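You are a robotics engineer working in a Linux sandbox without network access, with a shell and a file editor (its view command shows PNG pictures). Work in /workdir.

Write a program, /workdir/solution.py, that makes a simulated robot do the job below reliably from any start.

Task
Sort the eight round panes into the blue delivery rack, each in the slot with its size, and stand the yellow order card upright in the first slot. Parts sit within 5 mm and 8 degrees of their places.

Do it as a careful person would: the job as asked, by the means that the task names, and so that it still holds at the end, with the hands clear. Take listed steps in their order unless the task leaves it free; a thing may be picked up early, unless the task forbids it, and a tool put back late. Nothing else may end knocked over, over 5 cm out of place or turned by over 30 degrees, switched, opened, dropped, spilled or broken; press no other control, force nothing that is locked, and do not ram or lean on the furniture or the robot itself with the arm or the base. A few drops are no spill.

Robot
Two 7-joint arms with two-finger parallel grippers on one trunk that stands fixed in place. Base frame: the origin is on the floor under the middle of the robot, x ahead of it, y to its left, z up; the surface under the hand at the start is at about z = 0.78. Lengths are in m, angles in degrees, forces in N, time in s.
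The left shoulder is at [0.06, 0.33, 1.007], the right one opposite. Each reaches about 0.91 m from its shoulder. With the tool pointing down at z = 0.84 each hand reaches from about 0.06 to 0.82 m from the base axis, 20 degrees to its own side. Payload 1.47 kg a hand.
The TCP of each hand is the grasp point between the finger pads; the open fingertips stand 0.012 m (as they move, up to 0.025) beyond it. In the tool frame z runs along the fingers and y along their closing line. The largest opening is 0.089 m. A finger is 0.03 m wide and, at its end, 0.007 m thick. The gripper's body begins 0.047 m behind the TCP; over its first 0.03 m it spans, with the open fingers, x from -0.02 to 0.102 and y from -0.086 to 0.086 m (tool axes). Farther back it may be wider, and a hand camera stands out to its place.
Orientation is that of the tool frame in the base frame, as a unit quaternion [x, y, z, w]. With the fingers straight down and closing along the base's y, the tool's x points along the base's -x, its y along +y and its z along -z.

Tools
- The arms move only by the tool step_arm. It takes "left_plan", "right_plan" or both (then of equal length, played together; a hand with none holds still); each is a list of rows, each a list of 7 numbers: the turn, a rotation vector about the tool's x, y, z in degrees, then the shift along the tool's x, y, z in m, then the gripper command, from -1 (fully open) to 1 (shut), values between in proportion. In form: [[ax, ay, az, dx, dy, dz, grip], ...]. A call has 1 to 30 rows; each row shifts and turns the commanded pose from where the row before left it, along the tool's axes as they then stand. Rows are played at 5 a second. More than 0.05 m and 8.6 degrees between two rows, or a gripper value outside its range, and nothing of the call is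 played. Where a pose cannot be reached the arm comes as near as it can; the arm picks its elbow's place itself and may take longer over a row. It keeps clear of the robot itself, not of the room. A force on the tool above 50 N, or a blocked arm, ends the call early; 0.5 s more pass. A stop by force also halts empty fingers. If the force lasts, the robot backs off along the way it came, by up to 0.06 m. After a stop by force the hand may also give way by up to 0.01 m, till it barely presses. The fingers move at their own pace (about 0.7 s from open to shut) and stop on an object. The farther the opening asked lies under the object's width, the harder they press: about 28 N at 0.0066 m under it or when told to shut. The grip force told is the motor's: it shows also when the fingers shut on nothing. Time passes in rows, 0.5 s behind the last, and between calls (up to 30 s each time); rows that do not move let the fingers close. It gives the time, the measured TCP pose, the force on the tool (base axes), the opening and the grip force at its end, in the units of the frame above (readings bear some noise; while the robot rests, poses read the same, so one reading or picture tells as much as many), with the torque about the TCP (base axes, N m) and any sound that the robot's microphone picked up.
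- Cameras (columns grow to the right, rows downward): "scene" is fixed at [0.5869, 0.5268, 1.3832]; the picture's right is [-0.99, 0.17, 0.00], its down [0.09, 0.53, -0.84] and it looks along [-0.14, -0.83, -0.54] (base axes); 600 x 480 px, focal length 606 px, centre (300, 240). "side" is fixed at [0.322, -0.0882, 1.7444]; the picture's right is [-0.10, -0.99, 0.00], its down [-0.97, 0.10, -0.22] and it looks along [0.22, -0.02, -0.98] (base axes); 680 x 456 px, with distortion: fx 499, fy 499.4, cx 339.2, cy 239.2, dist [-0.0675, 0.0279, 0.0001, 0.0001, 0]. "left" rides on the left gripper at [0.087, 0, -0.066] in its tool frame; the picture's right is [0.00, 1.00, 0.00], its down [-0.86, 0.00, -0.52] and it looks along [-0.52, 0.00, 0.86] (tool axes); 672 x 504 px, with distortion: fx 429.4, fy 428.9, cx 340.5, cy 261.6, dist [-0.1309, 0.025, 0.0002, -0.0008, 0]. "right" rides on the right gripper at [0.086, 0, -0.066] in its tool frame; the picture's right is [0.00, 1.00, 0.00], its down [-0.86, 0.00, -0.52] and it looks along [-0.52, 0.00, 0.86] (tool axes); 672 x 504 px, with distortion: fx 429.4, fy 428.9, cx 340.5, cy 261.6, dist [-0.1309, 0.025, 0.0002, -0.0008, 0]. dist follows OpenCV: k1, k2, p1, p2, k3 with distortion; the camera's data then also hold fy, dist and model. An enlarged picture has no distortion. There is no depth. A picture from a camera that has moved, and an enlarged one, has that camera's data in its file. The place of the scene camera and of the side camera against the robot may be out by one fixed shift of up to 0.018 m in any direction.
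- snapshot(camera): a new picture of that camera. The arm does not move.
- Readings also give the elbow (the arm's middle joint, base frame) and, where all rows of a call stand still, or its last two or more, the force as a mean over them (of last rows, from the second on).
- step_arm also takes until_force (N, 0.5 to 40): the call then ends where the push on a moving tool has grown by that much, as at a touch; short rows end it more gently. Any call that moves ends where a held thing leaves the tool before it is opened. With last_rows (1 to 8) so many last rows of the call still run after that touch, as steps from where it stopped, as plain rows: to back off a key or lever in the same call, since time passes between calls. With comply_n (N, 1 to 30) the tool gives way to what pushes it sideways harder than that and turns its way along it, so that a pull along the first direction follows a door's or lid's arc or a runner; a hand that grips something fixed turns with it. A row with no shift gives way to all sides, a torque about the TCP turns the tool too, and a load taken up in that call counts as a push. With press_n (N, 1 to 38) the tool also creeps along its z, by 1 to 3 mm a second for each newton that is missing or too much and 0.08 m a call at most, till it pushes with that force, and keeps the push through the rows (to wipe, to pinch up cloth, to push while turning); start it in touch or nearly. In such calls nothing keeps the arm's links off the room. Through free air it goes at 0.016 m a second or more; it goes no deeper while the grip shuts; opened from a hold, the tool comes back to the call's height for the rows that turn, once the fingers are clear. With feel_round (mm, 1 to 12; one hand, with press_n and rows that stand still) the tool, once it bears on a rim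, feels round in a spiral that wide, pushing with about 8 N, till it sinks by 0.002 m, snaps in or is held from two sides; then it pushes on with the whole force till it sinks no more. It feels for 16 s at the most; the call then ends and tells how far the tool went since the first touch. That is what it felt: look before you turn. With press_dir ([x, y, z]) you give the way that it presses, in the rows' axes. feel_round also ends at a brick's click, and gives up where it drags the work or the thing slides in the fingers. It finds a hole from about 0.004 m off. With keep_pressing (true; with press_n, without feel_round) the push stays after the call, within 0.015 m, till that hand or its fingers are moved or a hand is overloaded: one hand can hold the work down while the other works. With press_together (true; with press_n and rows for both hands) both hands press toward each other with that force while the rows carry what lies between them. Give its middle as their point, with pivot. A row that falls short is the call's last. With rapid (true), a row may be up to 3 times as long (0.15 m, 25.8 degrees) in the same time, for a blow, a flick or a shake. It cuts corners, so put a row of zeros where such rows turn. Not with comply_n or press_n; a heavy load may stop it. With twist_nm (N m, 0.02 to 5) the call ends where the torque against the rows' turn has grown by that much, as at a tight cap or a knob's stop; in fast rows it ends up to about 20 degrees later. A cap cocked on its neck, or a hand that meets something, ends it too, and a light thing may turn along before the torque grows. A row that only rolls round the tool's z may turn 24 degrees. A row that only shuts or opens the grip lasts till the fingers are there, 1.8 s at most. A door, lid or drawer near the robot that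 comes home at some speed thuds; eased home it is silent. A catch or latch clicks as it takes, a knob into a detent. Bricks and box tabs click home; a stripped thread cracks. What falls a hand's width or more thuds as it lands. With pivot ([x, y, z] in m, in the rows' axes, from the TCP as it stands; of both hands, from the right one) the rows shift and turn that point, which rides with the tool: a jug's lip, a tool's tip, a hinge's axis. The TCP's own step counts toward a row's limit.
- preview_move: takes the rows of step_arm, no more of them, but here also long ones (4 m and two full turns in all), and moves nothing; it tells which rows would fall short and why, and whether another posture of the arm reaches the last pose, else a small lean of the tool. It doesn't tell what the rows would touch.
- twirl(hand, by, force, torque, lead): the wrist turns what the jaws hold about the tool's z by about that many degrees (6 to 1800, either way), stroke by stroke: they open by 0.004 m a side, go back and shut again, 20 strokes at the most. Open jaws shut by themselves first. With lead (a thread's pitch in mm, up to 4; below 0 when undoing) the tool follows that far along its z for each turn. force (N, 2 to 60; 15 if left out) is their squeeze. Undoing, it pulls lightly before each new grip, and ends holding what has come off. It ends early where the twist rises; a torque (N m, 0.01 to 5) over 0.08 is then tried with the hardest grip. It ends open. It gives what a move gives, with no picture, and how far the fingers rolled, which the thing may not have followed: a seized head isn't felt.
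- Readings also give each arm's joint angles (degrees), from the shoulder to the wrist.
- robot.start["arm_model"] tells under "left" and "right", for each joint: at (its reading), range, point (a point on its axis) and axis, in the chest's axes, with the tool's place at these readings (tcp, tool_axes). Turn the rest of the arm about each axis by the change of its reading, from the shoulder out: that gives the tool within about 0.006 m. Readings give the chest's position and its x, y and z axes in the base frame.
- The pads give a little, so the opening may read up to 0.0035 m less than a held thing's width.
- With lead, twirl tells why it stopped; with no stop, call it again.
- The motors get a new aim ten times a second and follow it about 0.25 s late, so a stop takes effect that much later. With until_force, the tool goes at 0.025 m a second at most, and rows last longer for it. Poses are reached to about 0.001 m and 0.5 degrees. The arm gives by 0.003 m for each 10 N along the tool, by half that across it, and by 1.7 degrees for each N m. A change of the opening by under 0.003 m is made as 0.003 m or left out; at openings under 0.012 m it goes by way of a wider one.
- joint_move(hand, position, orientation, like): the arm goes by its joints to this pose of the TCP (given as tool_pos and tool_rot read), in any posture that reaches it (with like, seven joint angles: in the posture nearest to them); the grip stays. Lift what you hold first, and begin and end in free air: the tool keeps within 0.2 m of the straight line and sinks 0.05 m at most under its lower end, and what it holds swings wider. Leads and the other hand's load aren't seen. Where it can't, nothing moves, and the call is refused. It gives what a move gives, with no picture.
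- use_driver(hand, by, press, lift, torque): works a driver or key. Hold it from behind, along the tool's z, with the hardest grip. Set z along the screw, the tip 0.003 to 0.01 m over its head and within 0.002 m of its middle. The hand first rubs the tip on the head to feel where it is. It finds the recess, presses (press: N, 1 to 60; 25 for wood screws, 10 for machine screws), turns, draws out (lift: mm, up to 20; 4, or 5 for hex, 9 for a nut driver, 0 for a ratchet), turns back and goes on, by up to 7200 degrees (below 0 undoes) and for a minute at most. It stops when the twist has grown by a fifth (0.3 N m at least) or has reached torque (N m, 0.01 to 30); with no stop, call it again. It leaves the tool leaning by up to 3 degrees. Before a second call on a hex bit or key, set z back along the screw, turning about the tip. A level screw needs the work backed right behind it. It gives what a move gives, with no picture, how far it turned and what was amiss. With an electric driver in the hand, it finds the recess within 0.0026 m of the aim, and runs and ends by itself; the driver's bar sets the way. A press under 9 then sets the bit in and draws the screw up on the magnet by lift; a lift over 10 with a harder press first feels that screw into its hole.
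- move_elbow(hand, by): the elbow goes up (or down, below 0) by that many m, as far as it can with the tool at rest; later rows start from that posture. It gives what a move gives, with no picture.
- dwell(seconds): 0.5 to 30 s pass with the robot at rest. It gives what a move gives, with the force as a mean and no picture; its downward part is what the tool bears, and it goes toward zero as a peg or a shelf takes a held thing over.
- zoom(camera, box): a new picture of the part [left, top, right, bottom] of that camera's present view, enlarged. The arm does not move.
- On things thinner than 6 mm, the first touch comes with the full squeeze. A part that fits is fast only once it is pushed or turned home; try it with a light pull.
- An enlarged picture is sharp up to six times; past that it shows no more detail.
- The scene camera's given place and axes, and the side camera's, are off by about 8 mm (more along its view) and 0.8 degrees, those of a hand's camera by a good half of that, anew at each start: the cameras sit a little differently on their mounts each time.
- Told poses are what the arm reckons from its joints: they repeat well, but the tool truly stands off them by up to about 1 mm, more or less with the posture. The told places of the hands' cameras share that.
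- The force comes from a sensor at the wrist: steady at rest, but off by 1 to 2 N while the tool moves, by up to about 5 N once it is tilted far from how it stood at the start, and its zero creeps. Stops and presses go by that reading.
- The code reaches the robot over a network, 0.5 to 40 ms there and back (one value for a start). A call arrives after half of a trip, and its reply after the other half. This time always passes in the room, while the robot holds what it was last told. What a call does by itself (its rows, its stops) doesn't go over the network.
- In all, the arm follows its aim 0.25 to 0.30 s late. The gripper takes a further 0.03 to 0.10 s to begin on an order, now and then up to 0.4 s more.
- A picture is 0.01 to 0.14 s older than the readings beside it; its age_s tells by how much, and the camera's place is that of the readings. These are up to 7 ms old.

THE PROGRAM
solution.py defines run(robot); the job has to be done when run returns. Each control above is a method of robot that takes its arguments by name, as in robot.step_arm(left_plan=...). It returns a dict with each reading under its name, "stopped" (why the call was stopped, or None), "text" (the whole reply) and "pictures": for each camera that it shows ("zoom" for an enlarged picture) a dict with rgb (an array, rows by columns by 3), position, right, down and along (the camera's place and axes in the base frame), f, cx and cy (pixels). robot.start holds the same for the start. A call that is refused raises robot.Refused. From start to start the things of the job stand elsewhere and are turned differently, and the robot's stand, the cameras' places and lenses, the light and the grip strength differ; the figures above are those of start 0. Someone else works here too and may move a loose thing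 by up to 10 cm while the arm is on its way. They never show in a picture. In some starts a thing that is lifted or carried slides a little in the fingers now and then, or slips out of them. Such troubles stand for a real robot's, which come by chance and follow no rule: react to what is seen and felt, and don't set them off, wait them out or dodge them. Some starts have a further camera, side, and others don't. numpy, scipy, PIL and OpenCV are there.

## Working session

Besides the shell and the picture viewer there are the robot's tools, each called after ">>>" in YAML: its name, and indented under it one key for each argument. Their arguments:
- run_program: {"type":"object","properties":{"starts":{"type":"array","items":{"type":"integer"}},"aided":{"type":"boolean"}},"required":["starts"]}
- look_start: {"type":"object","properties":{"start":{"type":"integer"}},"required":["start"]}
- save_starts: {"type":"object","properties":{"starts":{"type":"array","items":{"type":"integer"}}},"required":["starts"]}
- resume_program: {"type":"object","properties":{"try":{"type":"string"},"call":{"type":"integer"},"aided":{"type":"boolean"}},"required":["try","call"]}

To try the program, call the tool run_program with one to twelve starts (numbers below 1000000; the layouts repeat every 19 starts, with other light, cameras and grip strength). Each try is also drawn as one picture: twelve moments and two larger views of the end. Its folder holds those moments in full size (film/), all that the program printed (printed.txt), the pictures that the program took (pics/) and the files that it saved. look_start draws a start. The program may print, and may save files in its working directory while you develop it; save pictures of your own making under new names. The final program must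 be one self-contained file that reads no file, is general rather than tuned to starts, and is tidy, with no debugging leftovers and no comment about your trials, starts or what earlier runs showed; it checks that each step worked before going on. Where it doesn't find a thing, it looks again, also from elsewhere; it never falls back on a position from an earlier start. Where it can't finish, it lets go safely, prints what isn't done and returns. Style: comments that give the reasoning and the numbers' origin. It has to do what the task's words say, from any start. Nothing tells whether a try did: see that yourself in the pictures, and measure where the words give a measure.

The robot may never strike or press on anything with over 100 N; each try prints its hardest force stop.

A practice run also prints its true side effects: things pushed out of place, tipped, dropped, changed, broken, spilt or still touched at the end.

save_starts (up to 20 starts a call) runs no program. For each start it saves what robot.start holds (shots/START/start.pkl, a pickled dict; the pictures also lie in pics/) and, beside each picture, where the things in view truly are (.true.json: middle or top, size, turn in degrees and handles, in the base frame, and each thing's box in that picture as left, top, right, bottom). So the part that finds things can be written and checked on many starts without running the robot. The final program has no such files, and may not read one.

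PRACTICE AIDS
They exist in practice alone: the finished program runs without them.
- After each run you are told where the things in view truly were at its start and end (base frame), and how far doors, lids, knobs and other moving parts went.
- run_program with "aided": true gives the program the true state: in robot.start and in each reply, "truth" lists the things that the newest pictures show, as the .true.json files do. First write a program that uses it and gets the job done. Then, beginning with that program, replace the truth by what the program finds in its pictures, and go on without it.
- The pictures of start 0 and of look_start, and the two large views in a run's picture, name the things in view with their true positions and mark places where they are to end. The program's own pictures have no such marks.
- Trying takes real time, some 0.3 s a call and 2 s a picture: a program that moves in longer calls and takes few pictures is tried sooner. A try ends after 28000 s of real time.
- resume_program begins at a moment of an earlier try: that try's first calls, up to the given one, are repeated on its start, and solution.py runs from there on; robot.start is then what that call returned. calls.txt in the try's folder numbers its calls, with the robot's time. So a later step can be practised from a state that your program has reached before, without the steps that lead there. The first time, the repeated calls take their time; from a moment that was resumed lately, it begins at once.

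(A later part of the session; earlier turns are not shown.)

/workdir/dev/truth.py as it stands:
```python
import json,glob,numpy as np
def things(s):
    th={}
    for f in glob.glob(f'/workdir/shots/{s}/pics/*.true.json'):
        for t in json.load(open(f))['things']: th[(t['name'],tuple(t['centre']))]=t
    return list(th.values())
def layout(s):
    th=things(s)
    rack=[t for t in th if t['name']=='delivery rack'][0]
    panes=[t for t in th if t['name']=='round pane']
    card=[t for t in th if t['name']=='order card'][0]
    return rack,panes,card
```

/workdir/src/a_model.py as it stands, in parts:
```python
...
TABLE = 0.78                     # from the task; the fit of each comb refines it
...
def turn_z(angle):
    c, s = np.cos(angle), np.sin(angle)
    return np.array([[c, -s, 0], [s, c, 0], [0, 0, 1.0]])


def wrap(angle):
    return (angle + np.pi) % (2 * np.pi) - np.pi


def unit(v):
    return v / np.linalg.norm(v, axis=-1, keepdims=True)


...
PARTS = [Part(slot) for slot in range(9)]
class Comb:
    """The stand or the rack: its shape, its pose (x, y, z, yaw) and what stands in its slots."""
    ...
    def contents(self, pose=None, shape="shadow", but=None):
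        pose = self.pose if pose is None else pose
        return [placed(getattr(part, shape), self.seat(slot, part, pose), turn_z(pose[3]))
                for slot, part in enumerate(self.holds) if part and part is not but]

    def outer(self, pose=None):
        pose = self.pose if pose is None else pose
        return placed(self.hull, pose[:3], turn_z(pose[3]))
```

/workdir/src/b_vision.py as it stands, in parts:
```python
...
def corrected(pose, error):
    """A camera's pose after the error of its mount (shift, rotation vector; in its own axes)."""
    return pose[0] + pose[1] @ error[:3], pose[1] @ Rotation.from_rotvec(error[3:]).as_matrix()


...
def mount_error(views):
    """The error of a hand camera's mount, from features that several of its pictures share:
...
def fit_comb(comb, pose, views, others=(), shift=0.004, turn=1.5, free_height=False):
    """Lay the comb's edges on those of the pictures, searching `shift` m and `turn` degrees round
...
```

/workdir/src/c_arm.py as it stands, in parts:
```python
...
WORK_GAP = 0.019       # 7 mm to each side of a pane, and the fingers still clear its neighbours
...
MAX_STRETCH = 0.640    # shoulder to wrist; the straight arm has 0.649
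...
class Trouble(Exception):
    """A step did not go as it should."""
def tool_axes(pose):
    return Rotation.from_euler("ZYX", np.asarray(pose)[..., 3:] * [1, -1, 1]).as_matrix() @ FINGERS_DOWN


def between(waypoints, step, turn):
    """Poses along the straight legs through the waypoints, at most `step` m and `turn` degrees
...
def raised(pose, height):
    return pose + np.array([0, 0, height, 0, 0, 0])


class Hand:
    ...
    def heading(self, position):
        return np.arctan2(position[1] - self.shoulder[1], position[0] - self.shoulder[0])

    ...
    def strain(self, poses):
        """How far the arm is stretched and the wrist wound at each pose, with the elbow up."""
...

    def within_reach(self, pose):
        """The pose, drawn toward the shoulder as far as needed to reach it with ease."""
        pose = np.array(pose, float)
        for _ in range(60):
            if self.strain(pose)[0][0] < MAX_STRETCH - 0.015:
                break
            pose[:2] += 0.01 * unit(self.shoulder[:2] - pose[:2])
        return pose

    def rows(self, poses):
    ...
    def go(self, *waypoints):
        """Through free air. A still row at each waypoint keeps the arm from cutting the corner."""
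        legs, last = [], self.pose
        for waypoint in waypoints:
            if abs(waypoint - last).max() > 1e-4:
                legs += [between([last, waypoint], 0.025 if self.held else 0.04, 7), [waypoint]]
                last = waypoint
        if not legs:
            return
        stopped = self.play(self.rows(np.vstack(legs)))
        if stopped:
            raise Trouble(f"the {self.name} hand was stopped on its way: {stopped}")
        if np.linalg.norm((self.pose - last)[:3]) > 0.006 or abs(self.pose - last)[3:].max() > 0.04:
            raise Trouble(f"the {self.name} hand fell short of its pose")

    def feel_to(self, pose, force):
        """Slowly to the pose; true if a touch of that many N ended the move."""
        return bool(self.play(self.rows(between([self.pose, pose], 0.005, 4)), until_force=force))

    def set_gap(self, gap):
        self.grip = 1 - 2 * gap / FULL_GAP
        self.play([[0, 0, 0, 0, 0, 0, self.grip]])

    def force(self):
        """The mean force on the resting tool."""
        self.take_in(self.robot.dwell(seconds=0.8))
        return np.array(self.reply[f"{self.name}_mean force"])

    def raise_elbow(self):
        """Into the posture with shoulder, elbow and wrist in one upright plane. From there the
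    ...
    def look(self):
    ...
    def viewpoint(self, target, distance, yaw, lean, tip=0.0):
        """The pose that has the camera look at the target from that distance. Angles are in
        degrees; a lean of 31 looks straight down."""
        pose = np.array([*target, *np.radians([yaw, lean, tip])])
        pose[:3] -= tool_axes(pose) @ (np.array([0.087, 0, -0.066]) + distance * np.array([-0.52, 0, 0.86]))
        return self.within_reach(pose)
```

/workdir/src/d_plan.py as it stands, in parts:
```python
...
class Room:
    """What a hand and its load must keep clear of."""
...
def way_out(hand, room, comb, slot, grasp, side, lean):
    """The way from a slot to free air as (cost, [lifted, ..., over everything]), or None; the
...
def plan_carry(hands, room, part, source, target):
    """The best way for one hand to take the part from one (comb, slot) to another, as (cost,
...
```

```bash
cd /workdir; python - <<'E'
import re
s=open('src/c_arm.py').read()
s=s.replace('''    def within_reach(self, pose):
        """The pose, drawn toward the shoulder as far as needed to reach it with ease."""
        pose = np.array(pose, float)
        for _ in range(60):
            if self.strain(pose)[0][0] < MAX_STRETCH - 0.015:
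                break
            pose[:2] += 0.01 * unit(self.shoulder[:2] - pose[:2])
        return pose
''','''    def within_reach(self, pose, spare=0.0):
        """The pose, drawn toward the shoulder as far as needed to reach it."""
        nearer = pose + np.outer(np.arange(0, 0.5, 0.002), [*unit(self.shoulder[:2] - pose[:2]), 0, 0, 0, 0])
        return nearer[np.argmax(self.strain(nearer)[0] < MAX_STRETCH - spare)]
''')
s=s.replace('''                legs += [between([last, waypoint], 0.025 if self.held else 0.04, 7), [waypoint]]
''','''                straight = between([last, waypoint], 0.025 if self.held else 0.035, 7)
                legs += [[self.within_reach(pose) for pose in straight], [waypoint]]
''')
s=s.replace("return self.within_reach(pose)\n","return self.within_reach(pose, 0.015)\n")
open('src/c_arm.py','w').write(s)
E
cat > src/e_job.py <<'E'

# ---------------------------------------------------------------------------------------------
# The job
# ---------------------------------------------------------------------------------------------
PARK = (0.24, 0.6, 1.13)  # beside the trunk, off the work and out of the other arm's way
# Viewpoints of the right hand (y of the aim, yaw, lean, tip); the left hand's are their mirror
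# images. They differ in all three angles, which is what brings out the error of the mount.
TOUR = [(-0.18, 140, 10, 0), (-0.05, 90, 30, 0), (-0.15, 30, 25, 12), (-0.05, -40, 20, 0),
        (0.05, -85, 8, -12), (0.0, -125, 0, 10)]


class Job:
    def __init__(self, robot):
        self.hands = [Hand(robot, "right"), Hand(robot, "left")]
        self.combs = self.stand, self.rack = Comb("stand"), Comb("rack")

    def park(self, hand):
        place = np.array(PARK) * [1, hand.side, 1]
        wind = np.clip(hand.pose[3] - hand.heading(hand.pose), -2, 2)
        if np.linalg.norm(hand.pose[:3] - place) > 0.02:
            hand.go(np.array([*place, hand.heading(place) + wind, 0, 0]))

    def travel(self, hand, pose):
        for other in self.hands:
            if other is not hand:
                self.park(other)
        hand.go(pose)

    def prepare(self):
        for hand in self.hands:
            hand.go(raised(hand.pose, max(0, 1.1 - hand.pose[2])))
        for hand in sorted(self.hands, key=lambda hand: -abs(hand.pose[1])):
            self.park(hand)
            hand.raise_elbow()
            hand.set_gap(WORK_GAP)

    def tour(self, hand):
        views = []
        stops = [hand.viewpoint([0.53, -hand.side * y, TABLE + 0.03], 0.42, -hand.side * yaw, lean, -hand.side * tip)
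                 for y, yaw, lean, tip in TOUR]
        for pose in stops[::1 if abs(stops[0][3] - hand.pose[3]) < abs(stops[-1][3] - hand.pose[3]) else -1]:
            pose[2] = max(pose[2], 1.09)
            self.travel(hand, pose)
            views.append(hand.look())
        if hand.error is None:
            hand.error = mount_error(views)
            for view in views:
                view.eye, view.axes = corrected(view.told, hand.error)
        return views

    def survey(self):
        views = [view for hand in self.hands[::-1] for view in self.tour(hand)]
        self.find(views)

    def check(self, hand, comb):
        other = self.rack if comb is self.stand else self.stand
        view = hand.look()
        pose, quality = fit_comb(comb, comb.pose, [view], [other.outer(), *other.contents()])
        self.note(comb, pose, quality)
        return view

    def where(self, part):
        return next((comb, comb.holds.index(part)) for comb in self.combs if part in comb.holds)

    def move(self, part):
        source, target = self.where(part), (self.rack, part.slot)
        room = Room(self.combs, part)
        plan = plan_carry(self.hands, room, part, source, target)
        if not plan:
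            raise Trouble("no plan")
        _, hand, grasp, side_out, out, side_in, into = plan
        print("MOVE", part.name, hand.name, np.degrees(grasp.lean), side_out, side_in)
        self.travel(hand, out[2])
        self.check(hand, source[0])
        hand.go(out[1], out[0])
        self.check(hand, source[0])
        seated = grasp.pose(hand, *source, side_out, grasp.lean)
        lifted = np.array([*seated[:2], out[0][2], *seated[3:]])
        hand.go(lifted)
        if hand.feel_to(seated, 4):
            raise Trouble("touch on the way down")
        empty = hand.force()
        hand.set_gap(0)
        print("  shut", hand.gap, hand.force() - empty, hand.pose - seated)
        hand.held = grasp
        source[0].holds[source[1]] = None
        if hand.feel_to(lifted, 8):
            raise Trouble("stop in lifting " + hand.reply["stopped"])
        print("  weight", hand.force() - empty, hand.gap)
        hand.look()
        hand.go(out[1], out[2], into[2])
        self.check(hand, target[0])
        hand.go(into[1], into[0])
        self.check(hand, target[0])
        seated = grasp.pose(hand, *target, side_in, grasp.lean)
        lifted = np.array([*seated[:2], into[0][2], *seated[3:]])
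        hand.go(lifted)
        free = hand.force()
        stopped = hand.feel_to(raised(seated, -0.004), 4)
        print("  in", stopped, (hand.pose - seated)[:3] * 1000, tool_axes(hand.pose).T @ (hand.force() - free))
        if hand.pose[2] - seated[2] > 0.015:
            raise Trouble("not in")
        hand.held = None
        hand.set_gap(WORK_GAP)
        target[0].holds[target[1]] = part
        hand.go(lifted)
        self.check(hand, target[0])
        hand.go(into[1], into[2])

    def run(self):
        self.prepare()
        self.survey()
        for part in PARTS[::-1]:
            self.move(part)
        for hand in self.hands:
            self.park(hand)
E
cat > dev/logger.py <<'E'

import pickle, time, traceback
np.set_printoptions(precision=2, suppress=True, linewidth=200)
class Logged:
    def __init__(s, robot):
        s.r, s.start, s.Refused, s.log, s.truth, s.n = robot, robot.start, robot.Refused, [], {}, 0
        s.see(robot.start)
    def see(s, r):
        if r.get("truth"):
            s.now = r["truth"]
            for t in r["truth"]:
                s.truth[t["name"], max(t["size"])] = t
    def __getattr__(s, name):
        def call(**k):
            r = getattr(s.r, name)(**k); s.n += 1; s.see(r)
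            if r.get("stopped") and "as much as was asked" not in r["stopped"]: print("  STOP", s.n, r["stopped"])
            if "sound" in r.get("text", "") or "heard" in r.get("text", ""): print("  SOUND", s.n, [l for l in r["text"].split("\n") if "sound" in l or "heard" in l])
            s.log.append((s.n, name, k, {a: b for a, b in r.items() if a != "pictures"}))
            return r
        return call
    def save(s):
        pickle.dump(s.log, open("log.pkl", "wb"))
E
cat > dev/aided.py <<'E'

class Aided(Job):
    def true_pose(s, comb):
        t = [t for k, t in s.robot.truth.items() if k[0] == ("delivery rack" if comb.is_rack else "pane stand")][0]
        a = np.radians(t["yaw"]); d = 0.014 * comb.is_rack
        return np.array([t["centre"][0] - d * np.cos(a), t["centre"][1] - d * np.sin(a), t["foot_top_z"][0], a])
    def find(s, views):
        s.stand.holds = [PARTS[k] for k in (0, 4, 1, 6, 3, 8, 2, 7, 5)]
        for h in s.hands: print(h.name, h.error[:3] * 1000, np.degrees(h.error[3:]))
        for c in s.combs:
            c.pose = s.true_pose(c)
            p, q = fit_comb(c, c.pose, views, free_height=True); s.note(c, p, q)
    def note(s, comb, pose, quality):
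        t = s.true_pose(comb)
        d = pose - t; d[:3] = turn_z(t[3]).T @ d[:3] * 1000; d[3] = np.degrees(wrap(d[3]))
        print("   ", s.robot.n, comb.name, "fit-true", d, round(quality, 2))
        if np.linalg.norm((t - comb.pose)[:2]) > 0.004:
            print("MOVED", comb.name, comb.pose, t); comb.pose = t
            s.moved = True
            raise Trouble("moved")
        if quality > 0.35: comb.pose = pose

def run(robot):
    robot = Logged(robot)
    job = Aided(robot); job.robot = robot
    try:
        job.run()
    except Exception:
        print(traceback.format_exc())
        for c in ("scene", "right", "left"): robot.snapshot(camera=c)
        print(robot.now)
    robot.save()
E
cat > mk.sh <<'E'
#!/bin/bash
cd /workdir
cat src/a_model.py src/b_vision.py src/c_arm.py src/d_plan.py src/e_job.py "$@" > solution.py
python -m py_compile solution.py && wc -l solution.py
E
chmod +x mk.sh; ./mk.sh dev/logger.py dev/aided.py
```

```text
855 solution.py
```

>>> run_program:
  starts: [0]
  aided: true

```text
start 0: the program crashed; ended at 81 s after 48 calls; force stops 0; side effects: pr is still touched; picture: runs/005_start0/film.png
truly, at the start (base frame, m): delivery rack middle [0.576, -0.243, 0.809], turned 150.0 degrees; round pane middle [0.47, 0.064, 0.854], turned -100.0 degrees; round pane middle [0.5, 0.059, 0.837], turned -100.0 degrees; round pane middle [0.531, 0.053, 0.866], turned -100.0 degrees; round pane middle [0.561, 0.048, 0.849], turned -100.0 degrees; round pane middle [0.592, 0.043, 0.878], turned -100.0 degrees; round pane middle [0.622, 0.038, 0.843], turned -100.0 degrees; round pane middle [0.653, 0.033, 0.872], turned -100.0 degrees; round pane middle [0.684, 0.027, 0.86], turned -100.0 degrees; order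 card middle [0.439, 0.069, 0.842], turned -100.0 degrees; pane stand middle [0.561, 0.048, 0.809], turned -100.0 degrees
truly, at the end (base frame, m): delivery rack middle [0.576, -0.243, 0.809], turned 150.0 degrees; round pane middle [0.47, 0.064, 0.854], turned -100.0 degrees; round pane middle [0.5, 0.059, 0.837], turned -100.0 degrees; round pane middle [0.531, 0.053, 0.866], turned -100.0 degrees; round pane middle [0.561, 0.048, 0.849], turned -100.0 degrees; round pane middle [0.527, -0.357, 1.048], turned 150.0 degrees; round pane middle [0.622, 0.038, 0.843], turned -100.0 degrees; round pane middle [0.653, 0.033, 0.872], turned -100.0 degrees; round pane middle [0.684, 0.027, 0.86], turned -100.0 degrees; order card middle [0.439, 0.069, 0.842], turned -100.0 degrees; curled sandpaper middle [0.771, -0.482, 0.801], its own corners [[0.808, -0.507, 0.83], [0.733, -0.46, 0.83], [0.742, -0.444, 0.81], [0.817, -0.49, 0.809]], 36% lying open; leaflet middle [0.867, -0.191, 0.913], turned -89.0 degrees
"solution.py", line 850, in run
    job.run()
    ~~~~~~~^^
  File "solution.py", line 799, in run
    self.move(part)
    ~~~~~~~~~^^^^^^
  File "solution.py", line 776, in move
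    hand.go(out[1], out[2], into[2])
    ~~~~~~~^^^^^^^^^^^^^^^^^^^^^^^^^
  File "solution.py", line 525, in go
    stopped = self.play(self.rows(np.vstack(legs)))
  File "solution.py", line 510, in play
    self.take_in(self.robot.step_arm(**{f"{self.name}_plan": rows[k:k + 30]}, **options))
                 ~~~~~~~~~~~~~~~~~~~^^^^^^^^^^^^^^^^^^^^^^^^^^^^^^^^^^^^^^^^^^^^^^^^^^^^
  File "solution.py", line 816, in call
    r = getattr(s.r, name)(**k); s.n += 1; s.see(r)
                                           ~~~~~^^^
  File "solution.py", line 813, in see
    s.truth[t["name"], max(t["size"])] = t
                           ~^^^^^^^^
KeyError: 'size'

Traceback (most recent call last):
  File "solution.py", line 850, in run
    job.run()
    ~~~~~~~^^
  File "solution.py", line 799, in run
    self.move(part)
    ~~~~~~~~~^^^^^^
  File "solution.py", line 776, in move
    hand.go(out[1], out[2], into[2])
    ~~~~~~~^^^^^^^^^^^^^^^^^^^^^^^^^
  File "solution.py", line 525, in go
    stopped = self.play(self.rows(np.vstack(legs)))
  File "solution.py", line 510, in play
    self.take_in(self.robot.step_arm(**{f"{self.name}_plan": rows[k:k + 30]}, **options))
                 ~~~~~~~~~~~~~~~~~~~^^^^^^^^^^^^^^^^^^^^^^^^^^^^^^^^^^^^^^^^^^^^^^^^^^^^
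  File "solution.py", line 816, in call
    r = getattr(s.r, name)(**k); s.n += 1; s.see(r)
                                           ~~~~~^^^
  File "solution.py", line 813, in see
    s.truth[t["name"], max(t["size"])] = t
                           ~^^^^^^^^
KeyError: 'size'

During handling of the above exception, another exception occurred:

Traceback (most recent call last):
  File "solution.py", line 853, in run
    for c in ("scene", "right", "left"): robot.snapshot(camera=c)
                                         ~~~~~~~~~~~~~~^^^^^^^^^^
  File "solution.py", line 816, in call
    r = getattr(s.r, name)(**k); s.n += 1; s.see(r)
                                           ~~~~~^^^
  File "solution.py", line 813, in see
    s.truth[t["name"], max(t["size"])] = t
                           ~^^^^^^^^
KeyError: 'size'
```

```bash
cd /workdir; head -20 runs/005_start0/printed.txt; sed -i 's/max(t\["size"\])\]/max(t.get("size", [0]))]/' dev/logger.py; ./mk.sh dev/logger.py dev/aided.py
```

```text
right [  0.73   1.49 -11.92] [-0.    0.05 -0.13]
left [-0.74 -5.96  4.1 ] [-0.35  0.44  0.16]
    33 stand fit-true [-1.17 -0.26  1.77  0.32] 0.53
    33 rack fit-true [ 0.03 -0.64  2.12  0.45] 0.52
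MOVE the 145 mm pane right 0.0 0 0
    35 stand fit-true [-0.83  0.46  1.77  0.53] 0.65
    37 stand fit-true [ 0.41 -0.23  1.77  0.55] 0.64
  shut 0.0048 [-0.14  0.04  0.12] [-0.    0.    0.   -0.   -0.    0.01]
  weight [-0.05  0.02 -1.89] 0.0048
Traceback (most recent call last):
  File "solution.py", line 850, in run
    job.run()
    ~~~~~~~^^
  File "solution.py", line 799, in run
    self.move(part)
    ~~~~~~~~~^^^^^^
  File "solution.py", line 776, in move
    hand.go(out[1], out[2], into[2])
    ~~~~~~~^^^^^^^^^^^^^^^^^^^^^^^^^
  File "solution.py", line 525, in go
855 solution.py
```

>>> run_program:
  starts: [0]
  aided: true

```text
start 0: the program ran to its end; ended at 419 s after 259 calls; force stops 0; side effects: pr slip is still touched; picture: runs/006_start0/film.png
truly, at the start (base frame, m): delivery rack middle [0.576, -0.243, 0.809], turned 150.0 degrees; round pane middle [0.47, 0.064, 0.854], turned -100.0 degrees; round pane middle [0.5, 0.059, 0.837], turned -100.0 degrees; round pane middle [0.531, 0.053, 0.866], turned -100.0 degrees; round pane middle [0.561, 0.048, 0.849], turned -100.0 degrees; round pane middle [0.592, 0.043, 0.878], turned -100.0 degrees; round pane middle [0.622, 0.038, 0.843], turned -100.0 degrees; round pane middle [0.653, 0.033, 0.872], turned -100.0 degrees; round pane middle [0.684, 0.027, 0.86], turned -100.0 degrees; order card middle [0.439, 0.069, 0.842], turned -100.0 degrees; pane stand middle [0.561, 0.048, 0.809], turned -100.0 degrees
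truly, at the end (base frame, m): delivery rack middle [0.576, -0.243, 0.809], turned 150.0 degrees; round pane middle [0.588, -0.25, 0.854], turned 150.0 degrees; round pane middle [0.635, -0.169, 0.837], turned 150.0 degrees; round pane middle [0.557, -0.304, 0.866], turned 150.0 degrees; round pane middle [0.604, -0.224, 0.849], turned 150.0 degrees; round pane middle [0.527, -0.358, 0.878], turned 150.0 degrees; round pane middle [0.619, -0.196, 0.843], turned 150.0 degrees; round pane middle [0.542, -0.331, 0.872], turned 150.0 degrees; round pane middle [0.573, -0.277, 0.86], turned 150.0 degrees; order card middle [0.649, -0.142, 0.865], turned 150.0 degrees; leaflet middle [0.867, -0.191, 0.913], turned -89.0 degrees; pane stand middle [0.561, 0.048, 0.809], turned -100.0 degrees; curled sandpaper middle [0.771, -0.482, 0.801], its own corners [[0.808, -0.507, 0.83], [0.733, -0.46, 0.83], [0.742, -0.444, 0.81], [0.817, -0.49, 0.809]], 36% lying open
0.13  0.09  0.19] 0.0015
    250 rack fit-true [ 1.88 -0.24  3.22  0.07] 0.74
    252 rack fit-true [ 2.16 -0.35  3.22  0.22] 0.65
  in True [ 0.18  0.29 22.08] [ 0.32 -0.19 -0.25]
Traceback (most recent call last):
  File "solution.py", line 850, in run
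    job.run()
    ~~~~~~~^^
  File "solution.py", line 799, in run
    self.move(part)
    ~~~~~~~~~^^^^^^
  File "solution.py", line 787, in move
    raise Trouble("not in")
<run_path>.Trouble: not in

[{'name': 'delivery rack', 'centre': [0.576, -0.243, 0.809], 'size': [0.156, 0.286, 0.059], 'yaw': 150.0, 'tilt': 0, 'foot_top_z': [0.78, 0.839]}, {'name': 'round pane', 'centre': [0.588, -0.25, 0.854], 'size': [0.105, 0.105, 0.005], 'yaw': 150.0, 'tilt': 90, 'foot_top_z': [0.801, 0.908]}, {'name': 'round pane', 'centre': [0.635, -0.169, 0.837], 'size': [0.075, 0.075, 0.005], 'yaw': 150.0, 'tilt': 90, 'foot_top_z': [0.797, 0.877]}, {'name': 'round pane', 'centre': [0.557, -0.304, 0.866], 'size': [0.125, 0.125, 0.005], 'yaw': 150.0, 'tilt': 90, 'foot_top_z': [0.801, 0.931]}, {'name': 'round pane', 'centre': [0.604, -0.224, 0.849], 'size': [0.095, 0.095, 0.005], 'yaw': 150.0, 'tilt': 90, 'foot_top_z': [0.801, 0.896]}, {'name': 'round pane', 'centre': [0.527, -0.358, 0.878], 'size': [0.145, 0.145, 0.005], 'yaw': 150.0, 'tilt': 90, 'foot_top_z': [0.805, 0.95]}, {'name': 'round pane', 'centre': [0.619, -0.196, 0.843], 'size': [0.085, 0.085, 0.005], 'yaw': 150.0, 'tilt': 90, 'foot_top_z': [0.8, 0.886]}, {'name': 'round pane', 'centre': [0.542, -0.331, 0.872], 'size': [0.135, 0.135, 0.005], 'yaw': 150.0, 'tilt': 90, 'foot_top_z': [0.804, 0.94]}, {'name': 'round pane', 'centre': [0.573, -0.277, 0.86], 'size': [0.115, 0.115, 0.005], 'yaw': 150.0, 'tilt': 90, 'foot_top_z': [0.801, 0.919]}, {'name': 'order card', 'centre': [0.649, -0.142, 0.865], 'size': [0.072, 0.002, 0.056], 'yaw': 150.0, 'tilt': 0, 'foot_top_z': [0.837, 0.893]}, {'name': 'leaflet', 'centre': [0.867, -0.191, 0.913], 'size': [0.42, 0.193, 0.265], 'yaw': -89.0, 'tilt': 0, 'foot_top_z': [0.78, 1.045]}, {'name': 'pane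 stand', 'centre': [0.561, 0.048, 0.809], 'size': [0.128, 0.286, 0.059], 'yaw': -100.0, 'tilt': 0, 'foot_top_z': [0.78, 0.839]}, {'name': 'curled sandpaper', 'centre': [0.771, -0.482, 0.801], 'corners': [[0.822, -0.485, 0.791], [0.747, -0.438, 0.791], [0.717, -0.485, 0.796], [0.792, -0.531, 0.796]], 'top_z': 0.83, 'own_corners': [[0.808, -0.507, 0.83], [0.733, -0.46, 0.83], [0.742, -0.444, 0.81], [0.817, -0.49, 0.809]], 'lies_open': 0.36}]
```

```bash
cd /workdir; head -100 runs/006_start0/printed.txt | cut -c1-200
```

```text
right [  1.39   1.61 -12.4 ] [-0.02 -0.05 -0.06]
left [-0.77 -6.18  2.97] [-0.37  0.44  0.28]
    33 stand fit-true [-0.87 -0.21  2.18  0.13] 0.53
    33 rack fit-true [ 0.37 -0.33  3.22  0.39] 0.45
MOVE the 145 mm pane right 0.0 0 0
    35 stand fit-true [-0.41  0.24  2.18  0.45] 0.66
    37 stand fit-true [ 0.58 -0.57  2.18  0.42] 0.63
  shut 0.0048 [ 0.02  0.17 -0.06] [ 0. -0. -0.  0.  0.  0.]
  weight [ 0.11  0.34 -1.93] 0.0048
    48 rack fit-true [ 0.26 -0.05  3.22  0.23] 0.62
    50 rack fit-true [ 2.2  -0.01  3.22  0.32] 0.71
  in True [-0.43  0.03 -0.74] [-0.11 -0.17  0.08]
    57 rack fit-true [ 2.38 -0.09  3.22  0.23] 0.73
MOVE the 135 mm pane right 20.0 1 1
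    60 stand fit-true [-0.6   0.42  2.18  0.44] 0.75
    62 stand fit-true [-0.04  0.09  2.18  0.66] 0.71
  shut 0.0048 [-0.01  0.12  0.06] [ 0.  0.  0. -0. -0.  0.]
  weight [ 0.07 -0.08 -1.83] 0.0048
    72 rack fit-true [ 0.03 -0.4   3.22  0.21] 0.64
    74 rack fit-true [-0.18  0.19  3.22  0.12] 0.64
  in True [ 0.68 -0.41 -0.71] [-0.27  0.   -0.17]
    81 rack fit-true [-0.37  0.55  3.22  0.15] 0.66
MOVE the 125 mm pane right 0.0 0 0
    84 stand fit-true [ 0.64 -0.46  2.18  0.18] 0.63
    86 stand fit-true [ 0.13 -0.51  2.18  0.44] 0.62
  shut 0.0048 [ 0.   -0.92  0.04] [ 0. -0.  0.  0. -0.  0.]
  weight [-0.15 -0.02 -1.21] 0.0048
    97 rack fit-true [ 0.12 -0.06  3.22  0.27] 0.63
    99 rack fit-true [2.09 0.32 3.22 0.21] 0.68
  in True [-0.06  0.14  0.21] [-0.53  0.07 -1.46]
    106 rack fit-true [2.31 0.04 3.22 0.21] 0.73
MOVE the 115 mm pane right 20.0 1 1
    109 stand fit-true [-0.99 -0.43  2.18  0.6 ] 0.73
    111 stand fit-true [-1.6  -0.73  2.18  0.47] 0.54
  shut 0.0048 [-0.18 -0.03 -0.01] [ 0.  0. -0. -0. -0. -0.]
  weight [-0.34 -0.12 -1.3 ] 0.0048
    121 rack fit-true [-0.33  0.17  3.22  0.22] 0.67
    123 rack fit-true [-0.26  0.44  3.22  0.14] 0.66
  in True [ 0.19  0.4  -1.27] [ 1.37  0.02 -0.55]
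    130 rack fit-true [0.11 0.38 3.22 0.24] 0.68
MOVE the 105 mm pane right 0.0 0 0
    133 stand fit-true [0.24 0.02 2.18 0.49] 0.66
    135 stand fit-true [ 1.02 -0.49  2.18  0.26] 0.5
  shut 0.0052 [-0.08 -0.08  0.02] [ 0.   -0.    0.   -0.   -0.01 -0.  ]
  weight [ 0.03 -0.07 -1.17] 0.0052
    146 rack fit-true [ 1.89 -0.11  3.22  0.19] 0.67
    148 rack fit-true [ 2.24 -0.38  3.22  0.19] 0.68
  in True [ 0.43 -0.04 -0.24] [-0.42  0.1  -1.19]
    155 rack fit-true [ 1.61 -0.24  3.22  0.24] 0.71
MOVE the 95 mm pane right 0.0 0 0
    159 stand fit-true [-0.21 -0.23  2.18  0.47] 0.6
    161 stand fit-true [ 0.75 -0.33  2.18  0.35] 0.43
  shut 0.0052 [-0.21  0.03 -0.02] [ 0.   -0.   -0.   -0.01 -0.    0.01]
  weight [-0.07  0.07 -0.97] 0.0052
    172 rack fit-true [ 2.26 -0.05  3.22  0.2 ] 0.72
    174 rack fit-true [ 2.01 -0.38  3.22  0.24] 0.7
  in True [ 0.54 -0.95  4.33] [-1.51  0.78 -1.04]
    181 rack fit-true [ 1.94 -0.42  3.22  0.2 ] 0.64
MOVE the 85 mm pane right 0.0 0 0
    185 stand fit-true [-0.17 -0.86  2.18  0.57] 0.66
    187 stand fit-true [ 0.55 -1.02  2.18  0.46] 0.45
  shut 0.0052 [ 0.25 -0.01 -0.01] [ 0.   -0.   -0.   -0.01  0.   -0.  ]
  weight [-0.01 -0.27 -0.7 ] 0.0052
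    198 rack fit-true [1.67 0.08 3.22 0.15] 0.75
    200 rack fit-true [ 2.2  -0.18  3.22  0.2 ] 0.7
  in True [ 0.68  0.04 -1.39] [-0.3   0.07 -1.11]
    207 rack fit-true [ 2.   -0.26  3.22  0.23] 0.7
MOVE the 75 mm pane right 0.0 0 0
    211 stand fit-true [ 0.24 -0.27  2.18  0.41] 0.7
    213 stand fit-true [ 0.71 -0.23  2.18  0.36] 0.38
  shut 0.0048 [0.42 0.02 0.03] [-0.  0.  0.  0.  0. -0.]
  weight [ 0.14  0.21 -0.62] 0.0048
    224 rack fit-true [ 2.03 -0.18  3.22  0.17] 0.74
    226 rack fit-true [ 1.86 -0.52  3.22  0.23] 0.66
  in True [-0.85  0.2   0.88] [-0.43 -0.66 -0.95]
    233 rack fit-true [ 2.13 -0.55  3.22  0.22] 0.72
MOVE the order card right 0.0 0 0
    237 stand fit-true [0.18 0.45 2.18 0.46] 0.61
    239 stand fit-true [0.52 0.47 2.18 0.24] 0.4
  shut 0.0015 [-1.3   0.56  0.28] [ 0. -0.  0. -0. -0.  0.]
  weight [-0.13  0.09  0.19] 0.0015
    250 rack fit-true [ 1.88 -0.24  3.22  0.07] 0.74
    252 rack fit-true [ 2.16 -0.35  3.22  0.22] 0.65
  in True [ 0.18  0.29 22.08] [ 0.32 -0.19 -0.25]
Traceback (most recent call last):
  File "solution.py", line 850, in run
    job.run()
    ~~~~~~~^^
  File "solution.py", line 799, in run
    self.move(part)
    ~~~~~~~~~^^^^^^
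  File "solution.py", line 787, in move
    raise Trouble("not in")
<run_path>.Trouble: not in

[{'name': 'delivery rack', 'centre': [0.576, -0.243, 0.809], 'size': [0.156, 0.286, 0.059], 'yaw': 150.0, 'tilt': 0, 'foot_top_z': [0.78, 0.839]}, {'name': 'round pane', 'centre': [0.588, -0.25, 0.854
```

View /workdir/runs/006_start0/film.png

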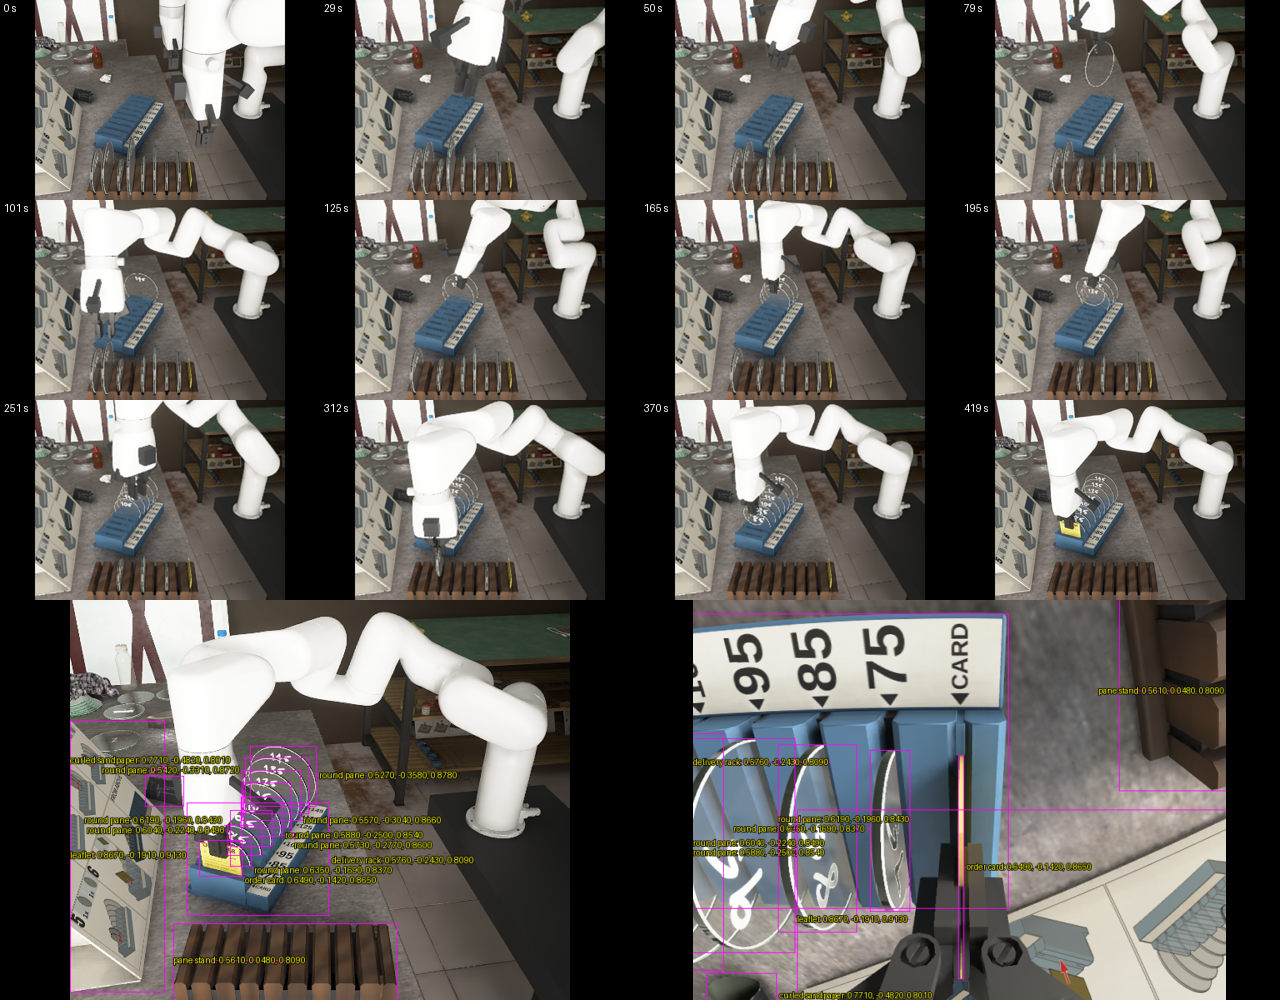

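```bash
cd /workdir; python - <<'E'
import sys; sys.path.insert(0,'dev')
from truth import *
print([layout(s)[0]['foot_top_z'][0] for s in range(19)])
import cv2
a=cv2.imread('runs/006_start0/pics/252_right.png') if True else None
import glob; print(sorted(glob.glob('runs/006_start0/pics/*.png'))[-8:])
E
ls -l --time-style=full-iso runs/006_start0/pics/*.png | awk '{print $7,$9}' | head -70 | sed 's/runs.006_start0.pics.//' | column -c 200
```

```text
[0.78, 0.78, 0.78, 0.78, 0.78, 0.78, 0.78, 0.78, 0.78, 0.78, 0.78, 0.78, 0.78, 0.78, 0.78, 0.78, 0.78, 0.78, 0.78]
['runs/006_start0/pics/273_right.png', 'runs/006_start0/pics/276_right.png', 'runs/006_start0/pics/284_right.png', 'runs/006_start0/pics/287_right.png', 'runs/006_start0/pics/290_right.png', 'runs/006_start0/pics/295_scene.png', 'runs/006_start0/pics/296_right.png', 'runs/006_start0/pics/297_left.png'][ WARN:0@0.008] global loadsave.cpp:275 findDecoder imread_('runs/006_start0/pics/252_right.png'): can't open/read file: check file path/integrity
bash: column: command not found
```

```bash
cd /workdir; ls -l --time-style=full-iso runs/006_start0/pics/*.png | awk '{print substr($7,1,8),$9}' | sed 's/runs.006_start0.pics.//' | paste - - - - - -; sed -n 245,260p runs/006_start0/calls.txt; python - <<'E'
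import cv2,numpy as np
ims=[cv2.imread(f'runs/006_start0/pics/{n}_right.png') for n in (276,290,296)]
cv2.imwrite('v/a.png',np.hstack([cv2.resize(i[60:504,240:440],None,fx=2.2,fy=2.2,interpolation=cv2.INTER_CUBIC) for i in ims]))
E
```

```text
00:00:00 000_left.png	00:00:00 000_right.png	00:00:00 000_scene.png	00:00:00 000_side.png	00:00:00 013_left.png	00:00:00 015_left.png
00:00:00 017_left.png	00:00:00 020_left.png	00:00:00 022_left.png	00:00:00 024_left.png	00:00:00 028_right.png	00:00:00 031_right.png
00:00:00 033_right.png	00:00:00 036_right.png	00:00:00 038_right.png	00:00:00 040_right.png	00:00:00 043_right.png	00:00:00 045_right.png
00:00:00 055_right.png	00:00:00 059_right.png	00:00:00 062_right.png	00:00:00 070_right.png	00:00:00 074_right.png	00:00:00 077_right.png
00:00:00 086_right.png	00:00:00 089_right.png	00:00:00 091_right.png	00:00:00 099_right.png	00:00:00 103_right.png	00:00:00 105_right.png
00:00:00 114_right.png	00:00:00 118_right.png	00:00:00 120_right.png	00:00:00 128_right.png	00:00:00 131_right.png	00:00:00 134_right.png
00:00:00 143_right.png	00:00:00 145_right.png	00:00:00 147_right.png	00:00:00 155_right.png	00:00:00 159_right.png	00:00:00 161_right.png
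00:00:00 170_right.png	00:00:00 173_right.png	00:00:00 176_right.png	00:00:00 183_right.png	00:00:00 188_right.png	00:00:00 190_right.png
00:00:00 199_right.png	00:00:00 202_right.png	00:00:00 204_right.png	00:00:00 212_right.png	00:00:00 217_right.png	00:00:00 219_right.png
00:00:00 228_right.png	00:00:00 231_right.png	00:00:00 233_right.png	00:00:00 241_right.png	00:00:00 245_right.png	00:00:00 247_right.png
00:00:00 256_right.png	00:00:00 259_right.png	00:00:00 262_right.png	00:00:00 269_right.png	00:00:00 273_right.png	00:00:00 276_right.png
00:00:00 284_right.png	00:00:00 287_right.png	00:00:00 290_right.png	00:00:00 295_scene.png	00:00:00 296_right.png	00:00:00 297_left.png
245 400.3 s step_arm
246 401.7 s dwell
247 401.7 s snapshot
248 408.3 s step_arm
249 411.4 s step_arm
250 411.4 s snapshot
251 413.8 s step_arm
252 413.8 s snapshot
253 414.8 s step_arm
254 416.1 s dwell
255 418.0 s step_arm
256 419.4 s dwell
257 419.4 s snapshot
258 419.4 s snapshot
259 419.4 s snapshot
```

View /workdir/v/a.png

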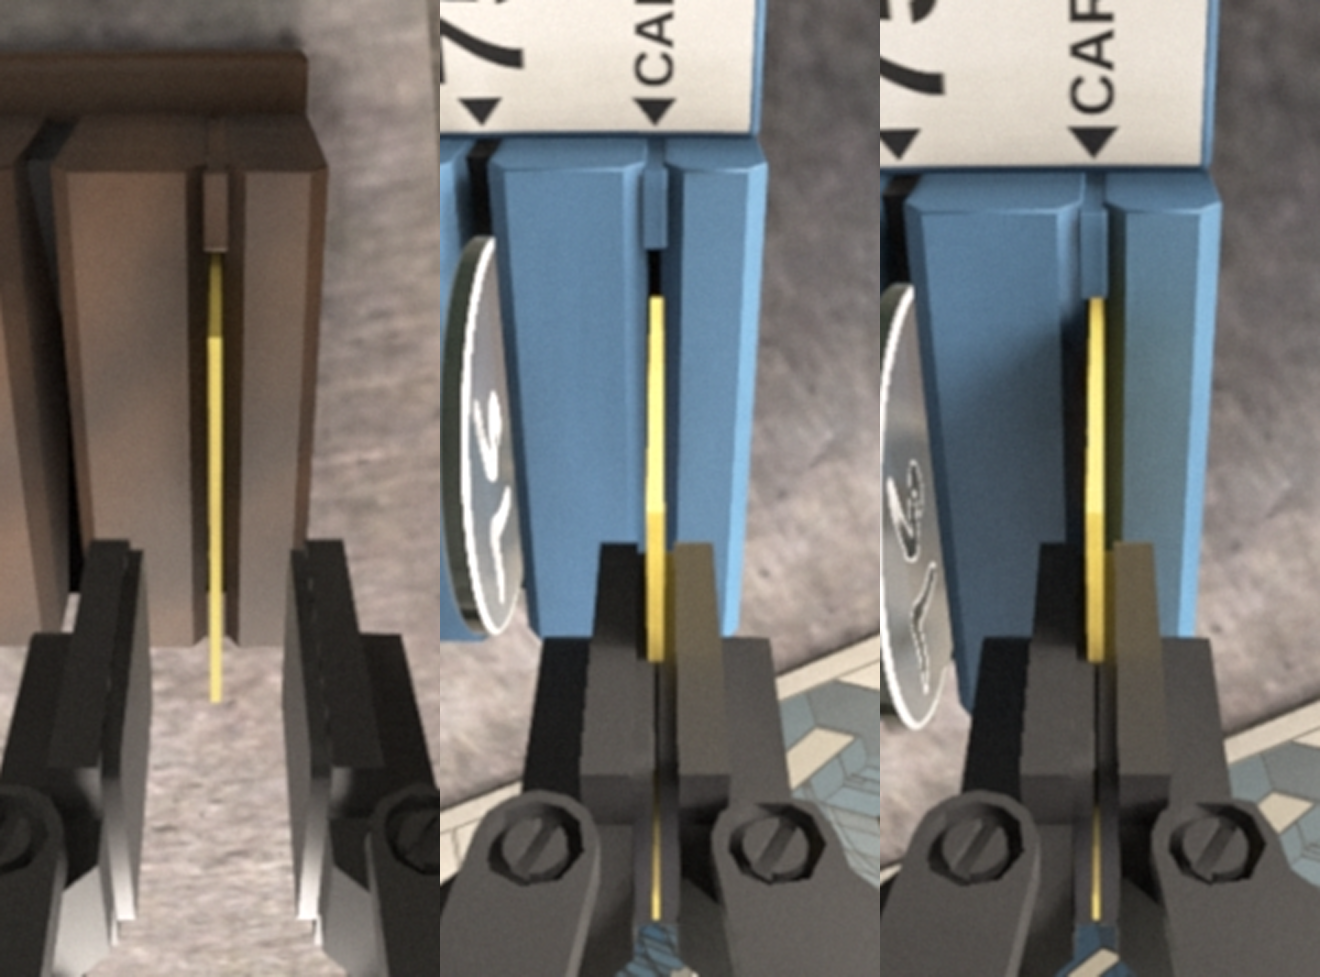

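```bash
cd /workdir; cat > src/e_job.py <<'E'

# ---------------------------------------------------------------------------------------------
# The job
# ---------------------------------------------------------------------------------------------
PARK = (0.24, 0.6, 1.13)  # beside the trunk, off the work and out of the other arm's way
# Viewpoints of the right hand (y of the aim, yaw, lean, tip); the left hand's are their mirror
# images. They differ in all three angles, which is what brings out the error of the mount.
TOUR = [(-0.18, 140, 10, 0), (-0.05, 90, 30, 0), (-0.15, 30, 25, 12), (-0.05, -40, 20, 0),
        (0.05, -85, 8, -12), (0.0, -125, 0, 10)]


class Job:
    def __init__(self, robot):
        self.hands = [Hand(robot, "right"), Hand(robot, "left")]
        self.combs = self.stand, self.rack = Comb("stand"), Comb("rack")
        self.way_back = []

    def park(self, hand):
        place = np.array(PARK) * [1, hand.side, 1]
        wind = np.clip(hand.pose[3] - hand.heading(hand.pose), -2, 2)
        if np.linalg.norm(hand.pose[:3] - place) > 0.02:
            hand.go(np.array([*place, hand.heading(place) + wind, 0, 0]))

    def travel(self, hand, pose):
        for other in self.hands:
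            if other is not hand:
                self.park(other)
        hand.go(pose)

    def prepare(self):
        for hand in self.hands:
            hand.go(raised(hand.pose, max(0, 1.1 - hand.pose[2])))
        for hand in sorted(self.hands, key=lambda hand: -abs(hand.pose[1])):
            self.park(hand)
            hand.raise_elbow()
            hand.set_gap(WORK_GAP)

    def tour(self, hand):
        views = []
        stops = [hand.viewpoint([0.53, -hand.side * y, TABLE + 0.03], 0.42, -hand.side * yaw, lean, -hand.side * tip)
                 for y, yaw, lean, tip in TOUR]
        for pose in stops[::1 if abs(stops[0][3] - hand.pose[3]) < abs(stops[-1][3] - hand.pose[3]) else -1]:
            pose[2] = max(pose[2], 1.09)
            self.travel(hand, pose)
            views.append(hand.look())
        if hand.error is None:
            hand.error = mount_error(views)
            for view in views:
                view.eye, view.axes = corrected(view.told, hand.error)
        return views

    def survey(self):
        tours = {hand: self.tour(hand) for hand in self.hands[::-1]}
        self.find(sum(tours.values(), []))
        for hand, views in tours.items():
            high = np.mean([fit_comb(comb, comb.pose, views, free_height=True)[0][2] for comb in self.combs]) - TABLE
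            hand.error[:3] += high * np.array([0, -0.52, 0.86])
            print("high", hand.name, high)
            for view in views:
                view.eye, view.axes = corrected(view.told, hand.error)

    def check(self, hand, comb):
        other = self.rack if comb is self.stand else self.stand
        view = hand.look()
        pose, quality = fit_comb(comb, comb.pose, [view], [other.outer(), *other.contents()])
        self.note(comb, pose, quality, hand)
        return view

    def where(self, part):
        return next((comb, comb.holds.index(part)) for comb in self.combs if part in comb.holds)

    def approach(self, hand, comb, way):
        self.travel(hand, way[2])
        self.check(hand, comb)
        self.way_back = way
        hand.go(way[1], way[0])
        self.check(hand, comb)

    def withdraw(self, hand):
        if self.way_back:
            lifted, *rest = self.way_back
            hand.go(raised(hand.pose, max(0, lifted[2] - hand.pose[2])), *rest)
        self.way_back = []

    def pick(self, hand, grasp, comb, slot, side, way):
        self.approach(hand, comb, way)
        seated = grasp.pose(hand, comb, slot, side, grasp.lean)
        lifted = raised(seated, way[0][2] - seated[2])
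        hand.go(lifted)
        if hand.feel_to(seated, 4):
            raise Trouble("touch on the way down")
        empty = hand.force()
        hand.set_gap(0)
        print("  shut", hand.gap, np.array(hand.reply[hand.name + "_ft_force"]) - empty)
        if hand.gap < 0.001:
            hand.set_gap(WORK_GAP)
            raise Trouble("nothing there")
        hand.held = grasp
        comb.holds[slot] = None
        if hand.feel_to(lifted, 8):
            raise Trouble("stop in lifting " + hand.reply["stopped"])
        print("  weight", hand.force() - empty, hand.gap)
        self.withdraw(hand)

    def put(self, hand, comb, slot, side, way):
        grasp = hand.held
        self.approach(hand, comb, way)
        seated = grasp.pose(hand, comb, slot, side, grasp.lean)
        lifted = raised(seated, way[0][2] - seated[2])
        hand.go(lifted)
        for offset in (0, 0.001, -0.001, 0.002, -0.002, 0.003, -0.003):
            aim = seated + [*(offset * turn_z(comb.pose[3])[:, 0]), 0, 0, 0]
            hand.go(raised(aim, hand.pose[2] - aim[2]))
            stopped = hand.feel_to(raised(aim, -0.004), 4)
            print("  in", offset, stopped, (hand.pose - aim)[:3] * 1000)
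            if hand.pose[2] - seated[2] < 0.015:
                break
            hand.go(raised(hand.pose, 0.004))
        else:
            raise Trouble("not in")
        hand.held = None
        hand.set_gap(WORK_GAP)
        comb.holds[slot] = grasp.part
        self.withdraw(hand)

    def deliver(self, part):
        target = (self.rack, part.slot)
        for _ in range(5):
            room = Room(self.combs, part)
            hand = next((hand for hand in self.hands if hand.held), None)
            try:
                if not hand:
                    source = self.where(part)
                    plan = plan_carry(self.hands, room, part, source, target)
                    if not plan:
                        raise RuntimeError("no plan")
                    _, hand, grasp, side_out, out, side_in, into = plan
                    print("MOVE", part.name, hand.name, np.degrees(grasp.lean), side_out, side_in)
                    self.pick(hand, grasp, *source, side_out, out)
                else:
                    ways = [(way_out(hand, room, *target, hand.held, side, hand.held.lean), side) for side in (0, 1)]
                    (_, into), side_in = min([w for w in ways if w[0]], key=lambda w: w[0][0])
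                self.put(hand, *target, side_in, into)
                return
            except Trouble as trouble:
                print("TROUBLE", trouble)
                if "moved" not in str(trouble):
                    raise
                self.withdraw(hand)

    def run(self):
        self.prepare()
        self.survey()
        for part in PARTS[::-1]:
            self.deliver(part)
        for hand in self.hands:
            self.park(hand)
E
cat > dev/logger.py <<'E'

import pickle, time, traceback
np.set_printoptions(precision=2, suppress=True, linewidth=200)
class Logged:
    def __init__(s, robot):
        s.r, s.start, s.Refused, s.log, s.truth, s.n = robot, robot.start, robot.Refused, [], {}, 0
        s.see(robot.start); s.wall = {}; s.t0 = time.time()
    def see(s, r):
        if r.get("truth"):
            s.now = r["truth"]
            for t in r["truth"]:
                s.truth[t["name"], max(t.get("size", [0]))] = t
    def __getattr__(s, name):
        def call(**k):
            t = time.time(); r = getattr(s.r, name)(**k); s.n += 1; s.see(r)
            s.wall[name] = s.wall.get(name, 0) + time.time() - t
            if r.get("stopped") and "as much as was asked" not in r["stopped"]: print("  STOP", s.n, r["stopped"])
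            for a in r:
                if "sound" in a or "hear" in a: print("  SOUND", s.n, a, r[a])
            s.log.append((s.n, name, k, {a: b for a, b in r.items() if a != "pictures"},
                          {c: {a: b for a, b in p.items() if a != "rgb"} for c, p in r.get("pictures", {}).items()}))
            return r
        return call
    def save(s):
        print("WALL", {k: round(v) for k, v in s.wall.items()}, round(time.time() - s.t0), "cpu", round(time.process_time()))
        pickle.dump(s.log, open("log.pkl", "wb"))
E
cat > dev/aided.py <<'E'

class Aided(Job):
    def true_pose(s, comb):
        t = [t for k, t in s.robot.truth.items() if k[0] == ("delivery rack" if comb.is_rack else "pane stand")][0]
        a = np.radians(t["yaw"]); d = 0.014 * comb.is_rack
        return np.array([t["centre"][0] - d * np.cos(a), t["centre"][1] - d * np.sin(a), t["foot_top_z"][0], a])
    def find(s, views):
        s.stand.holds = [PARTS[k] for k in (0, 4, 1, 6, 3, 8, 2, 7, 5)]
        for h in s.hands: print(h.name, h.error[:3] * 1000, np.degrees(h.error[3:]))
        for c in s.combs:
            c.pose = s.true_pose(c)
    def note(s, comb, pose, quality, hand):
        t = s.true_pose(comb)
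        d = pose - t; d[:3] = turn_z(t[3]).T @ d[:3] * 1000; d[3] = np.degrees(wrap(d[3]))
        slide = ""
        if hand.held:
            p = hand.held.part; h = s.robot.truth["order card" if p.is_card else "round pane", round(2 * p.half_width, 3)]
            slide = ("slide", (tool_axes(hand.pose).T @ (h["centre"] - hand.pose[:3]) - hand.held.middle) * 1000, h["tilt"])
        print("   ", s.robot.n, comb.name, "fit-true", d, round(quality, 2), *slide)
        if np.linalg.norm((t - comb.pose)[:2]) > 0.004:
            print("MOVED", comb.name, comb.pose, t); comb.pose = t
            raise Trouble("moved")
        if quality > 0.35: comb.pose = pose

def run(robot):
    robot = Logged(robot)
    job = Aided(robot); job.robot = robot
    try:
        job.run()
    except Exception:
        print(traceback.format_exc()[-400:])
        robot.dwell(seconds=1)
        for c in ("scene", "right", "left"): robot.snapshot(camera=c)
    robot.save()
E
./mk.sh dev/logger.py dev/aided.py
```

```text
902 solution.py
```

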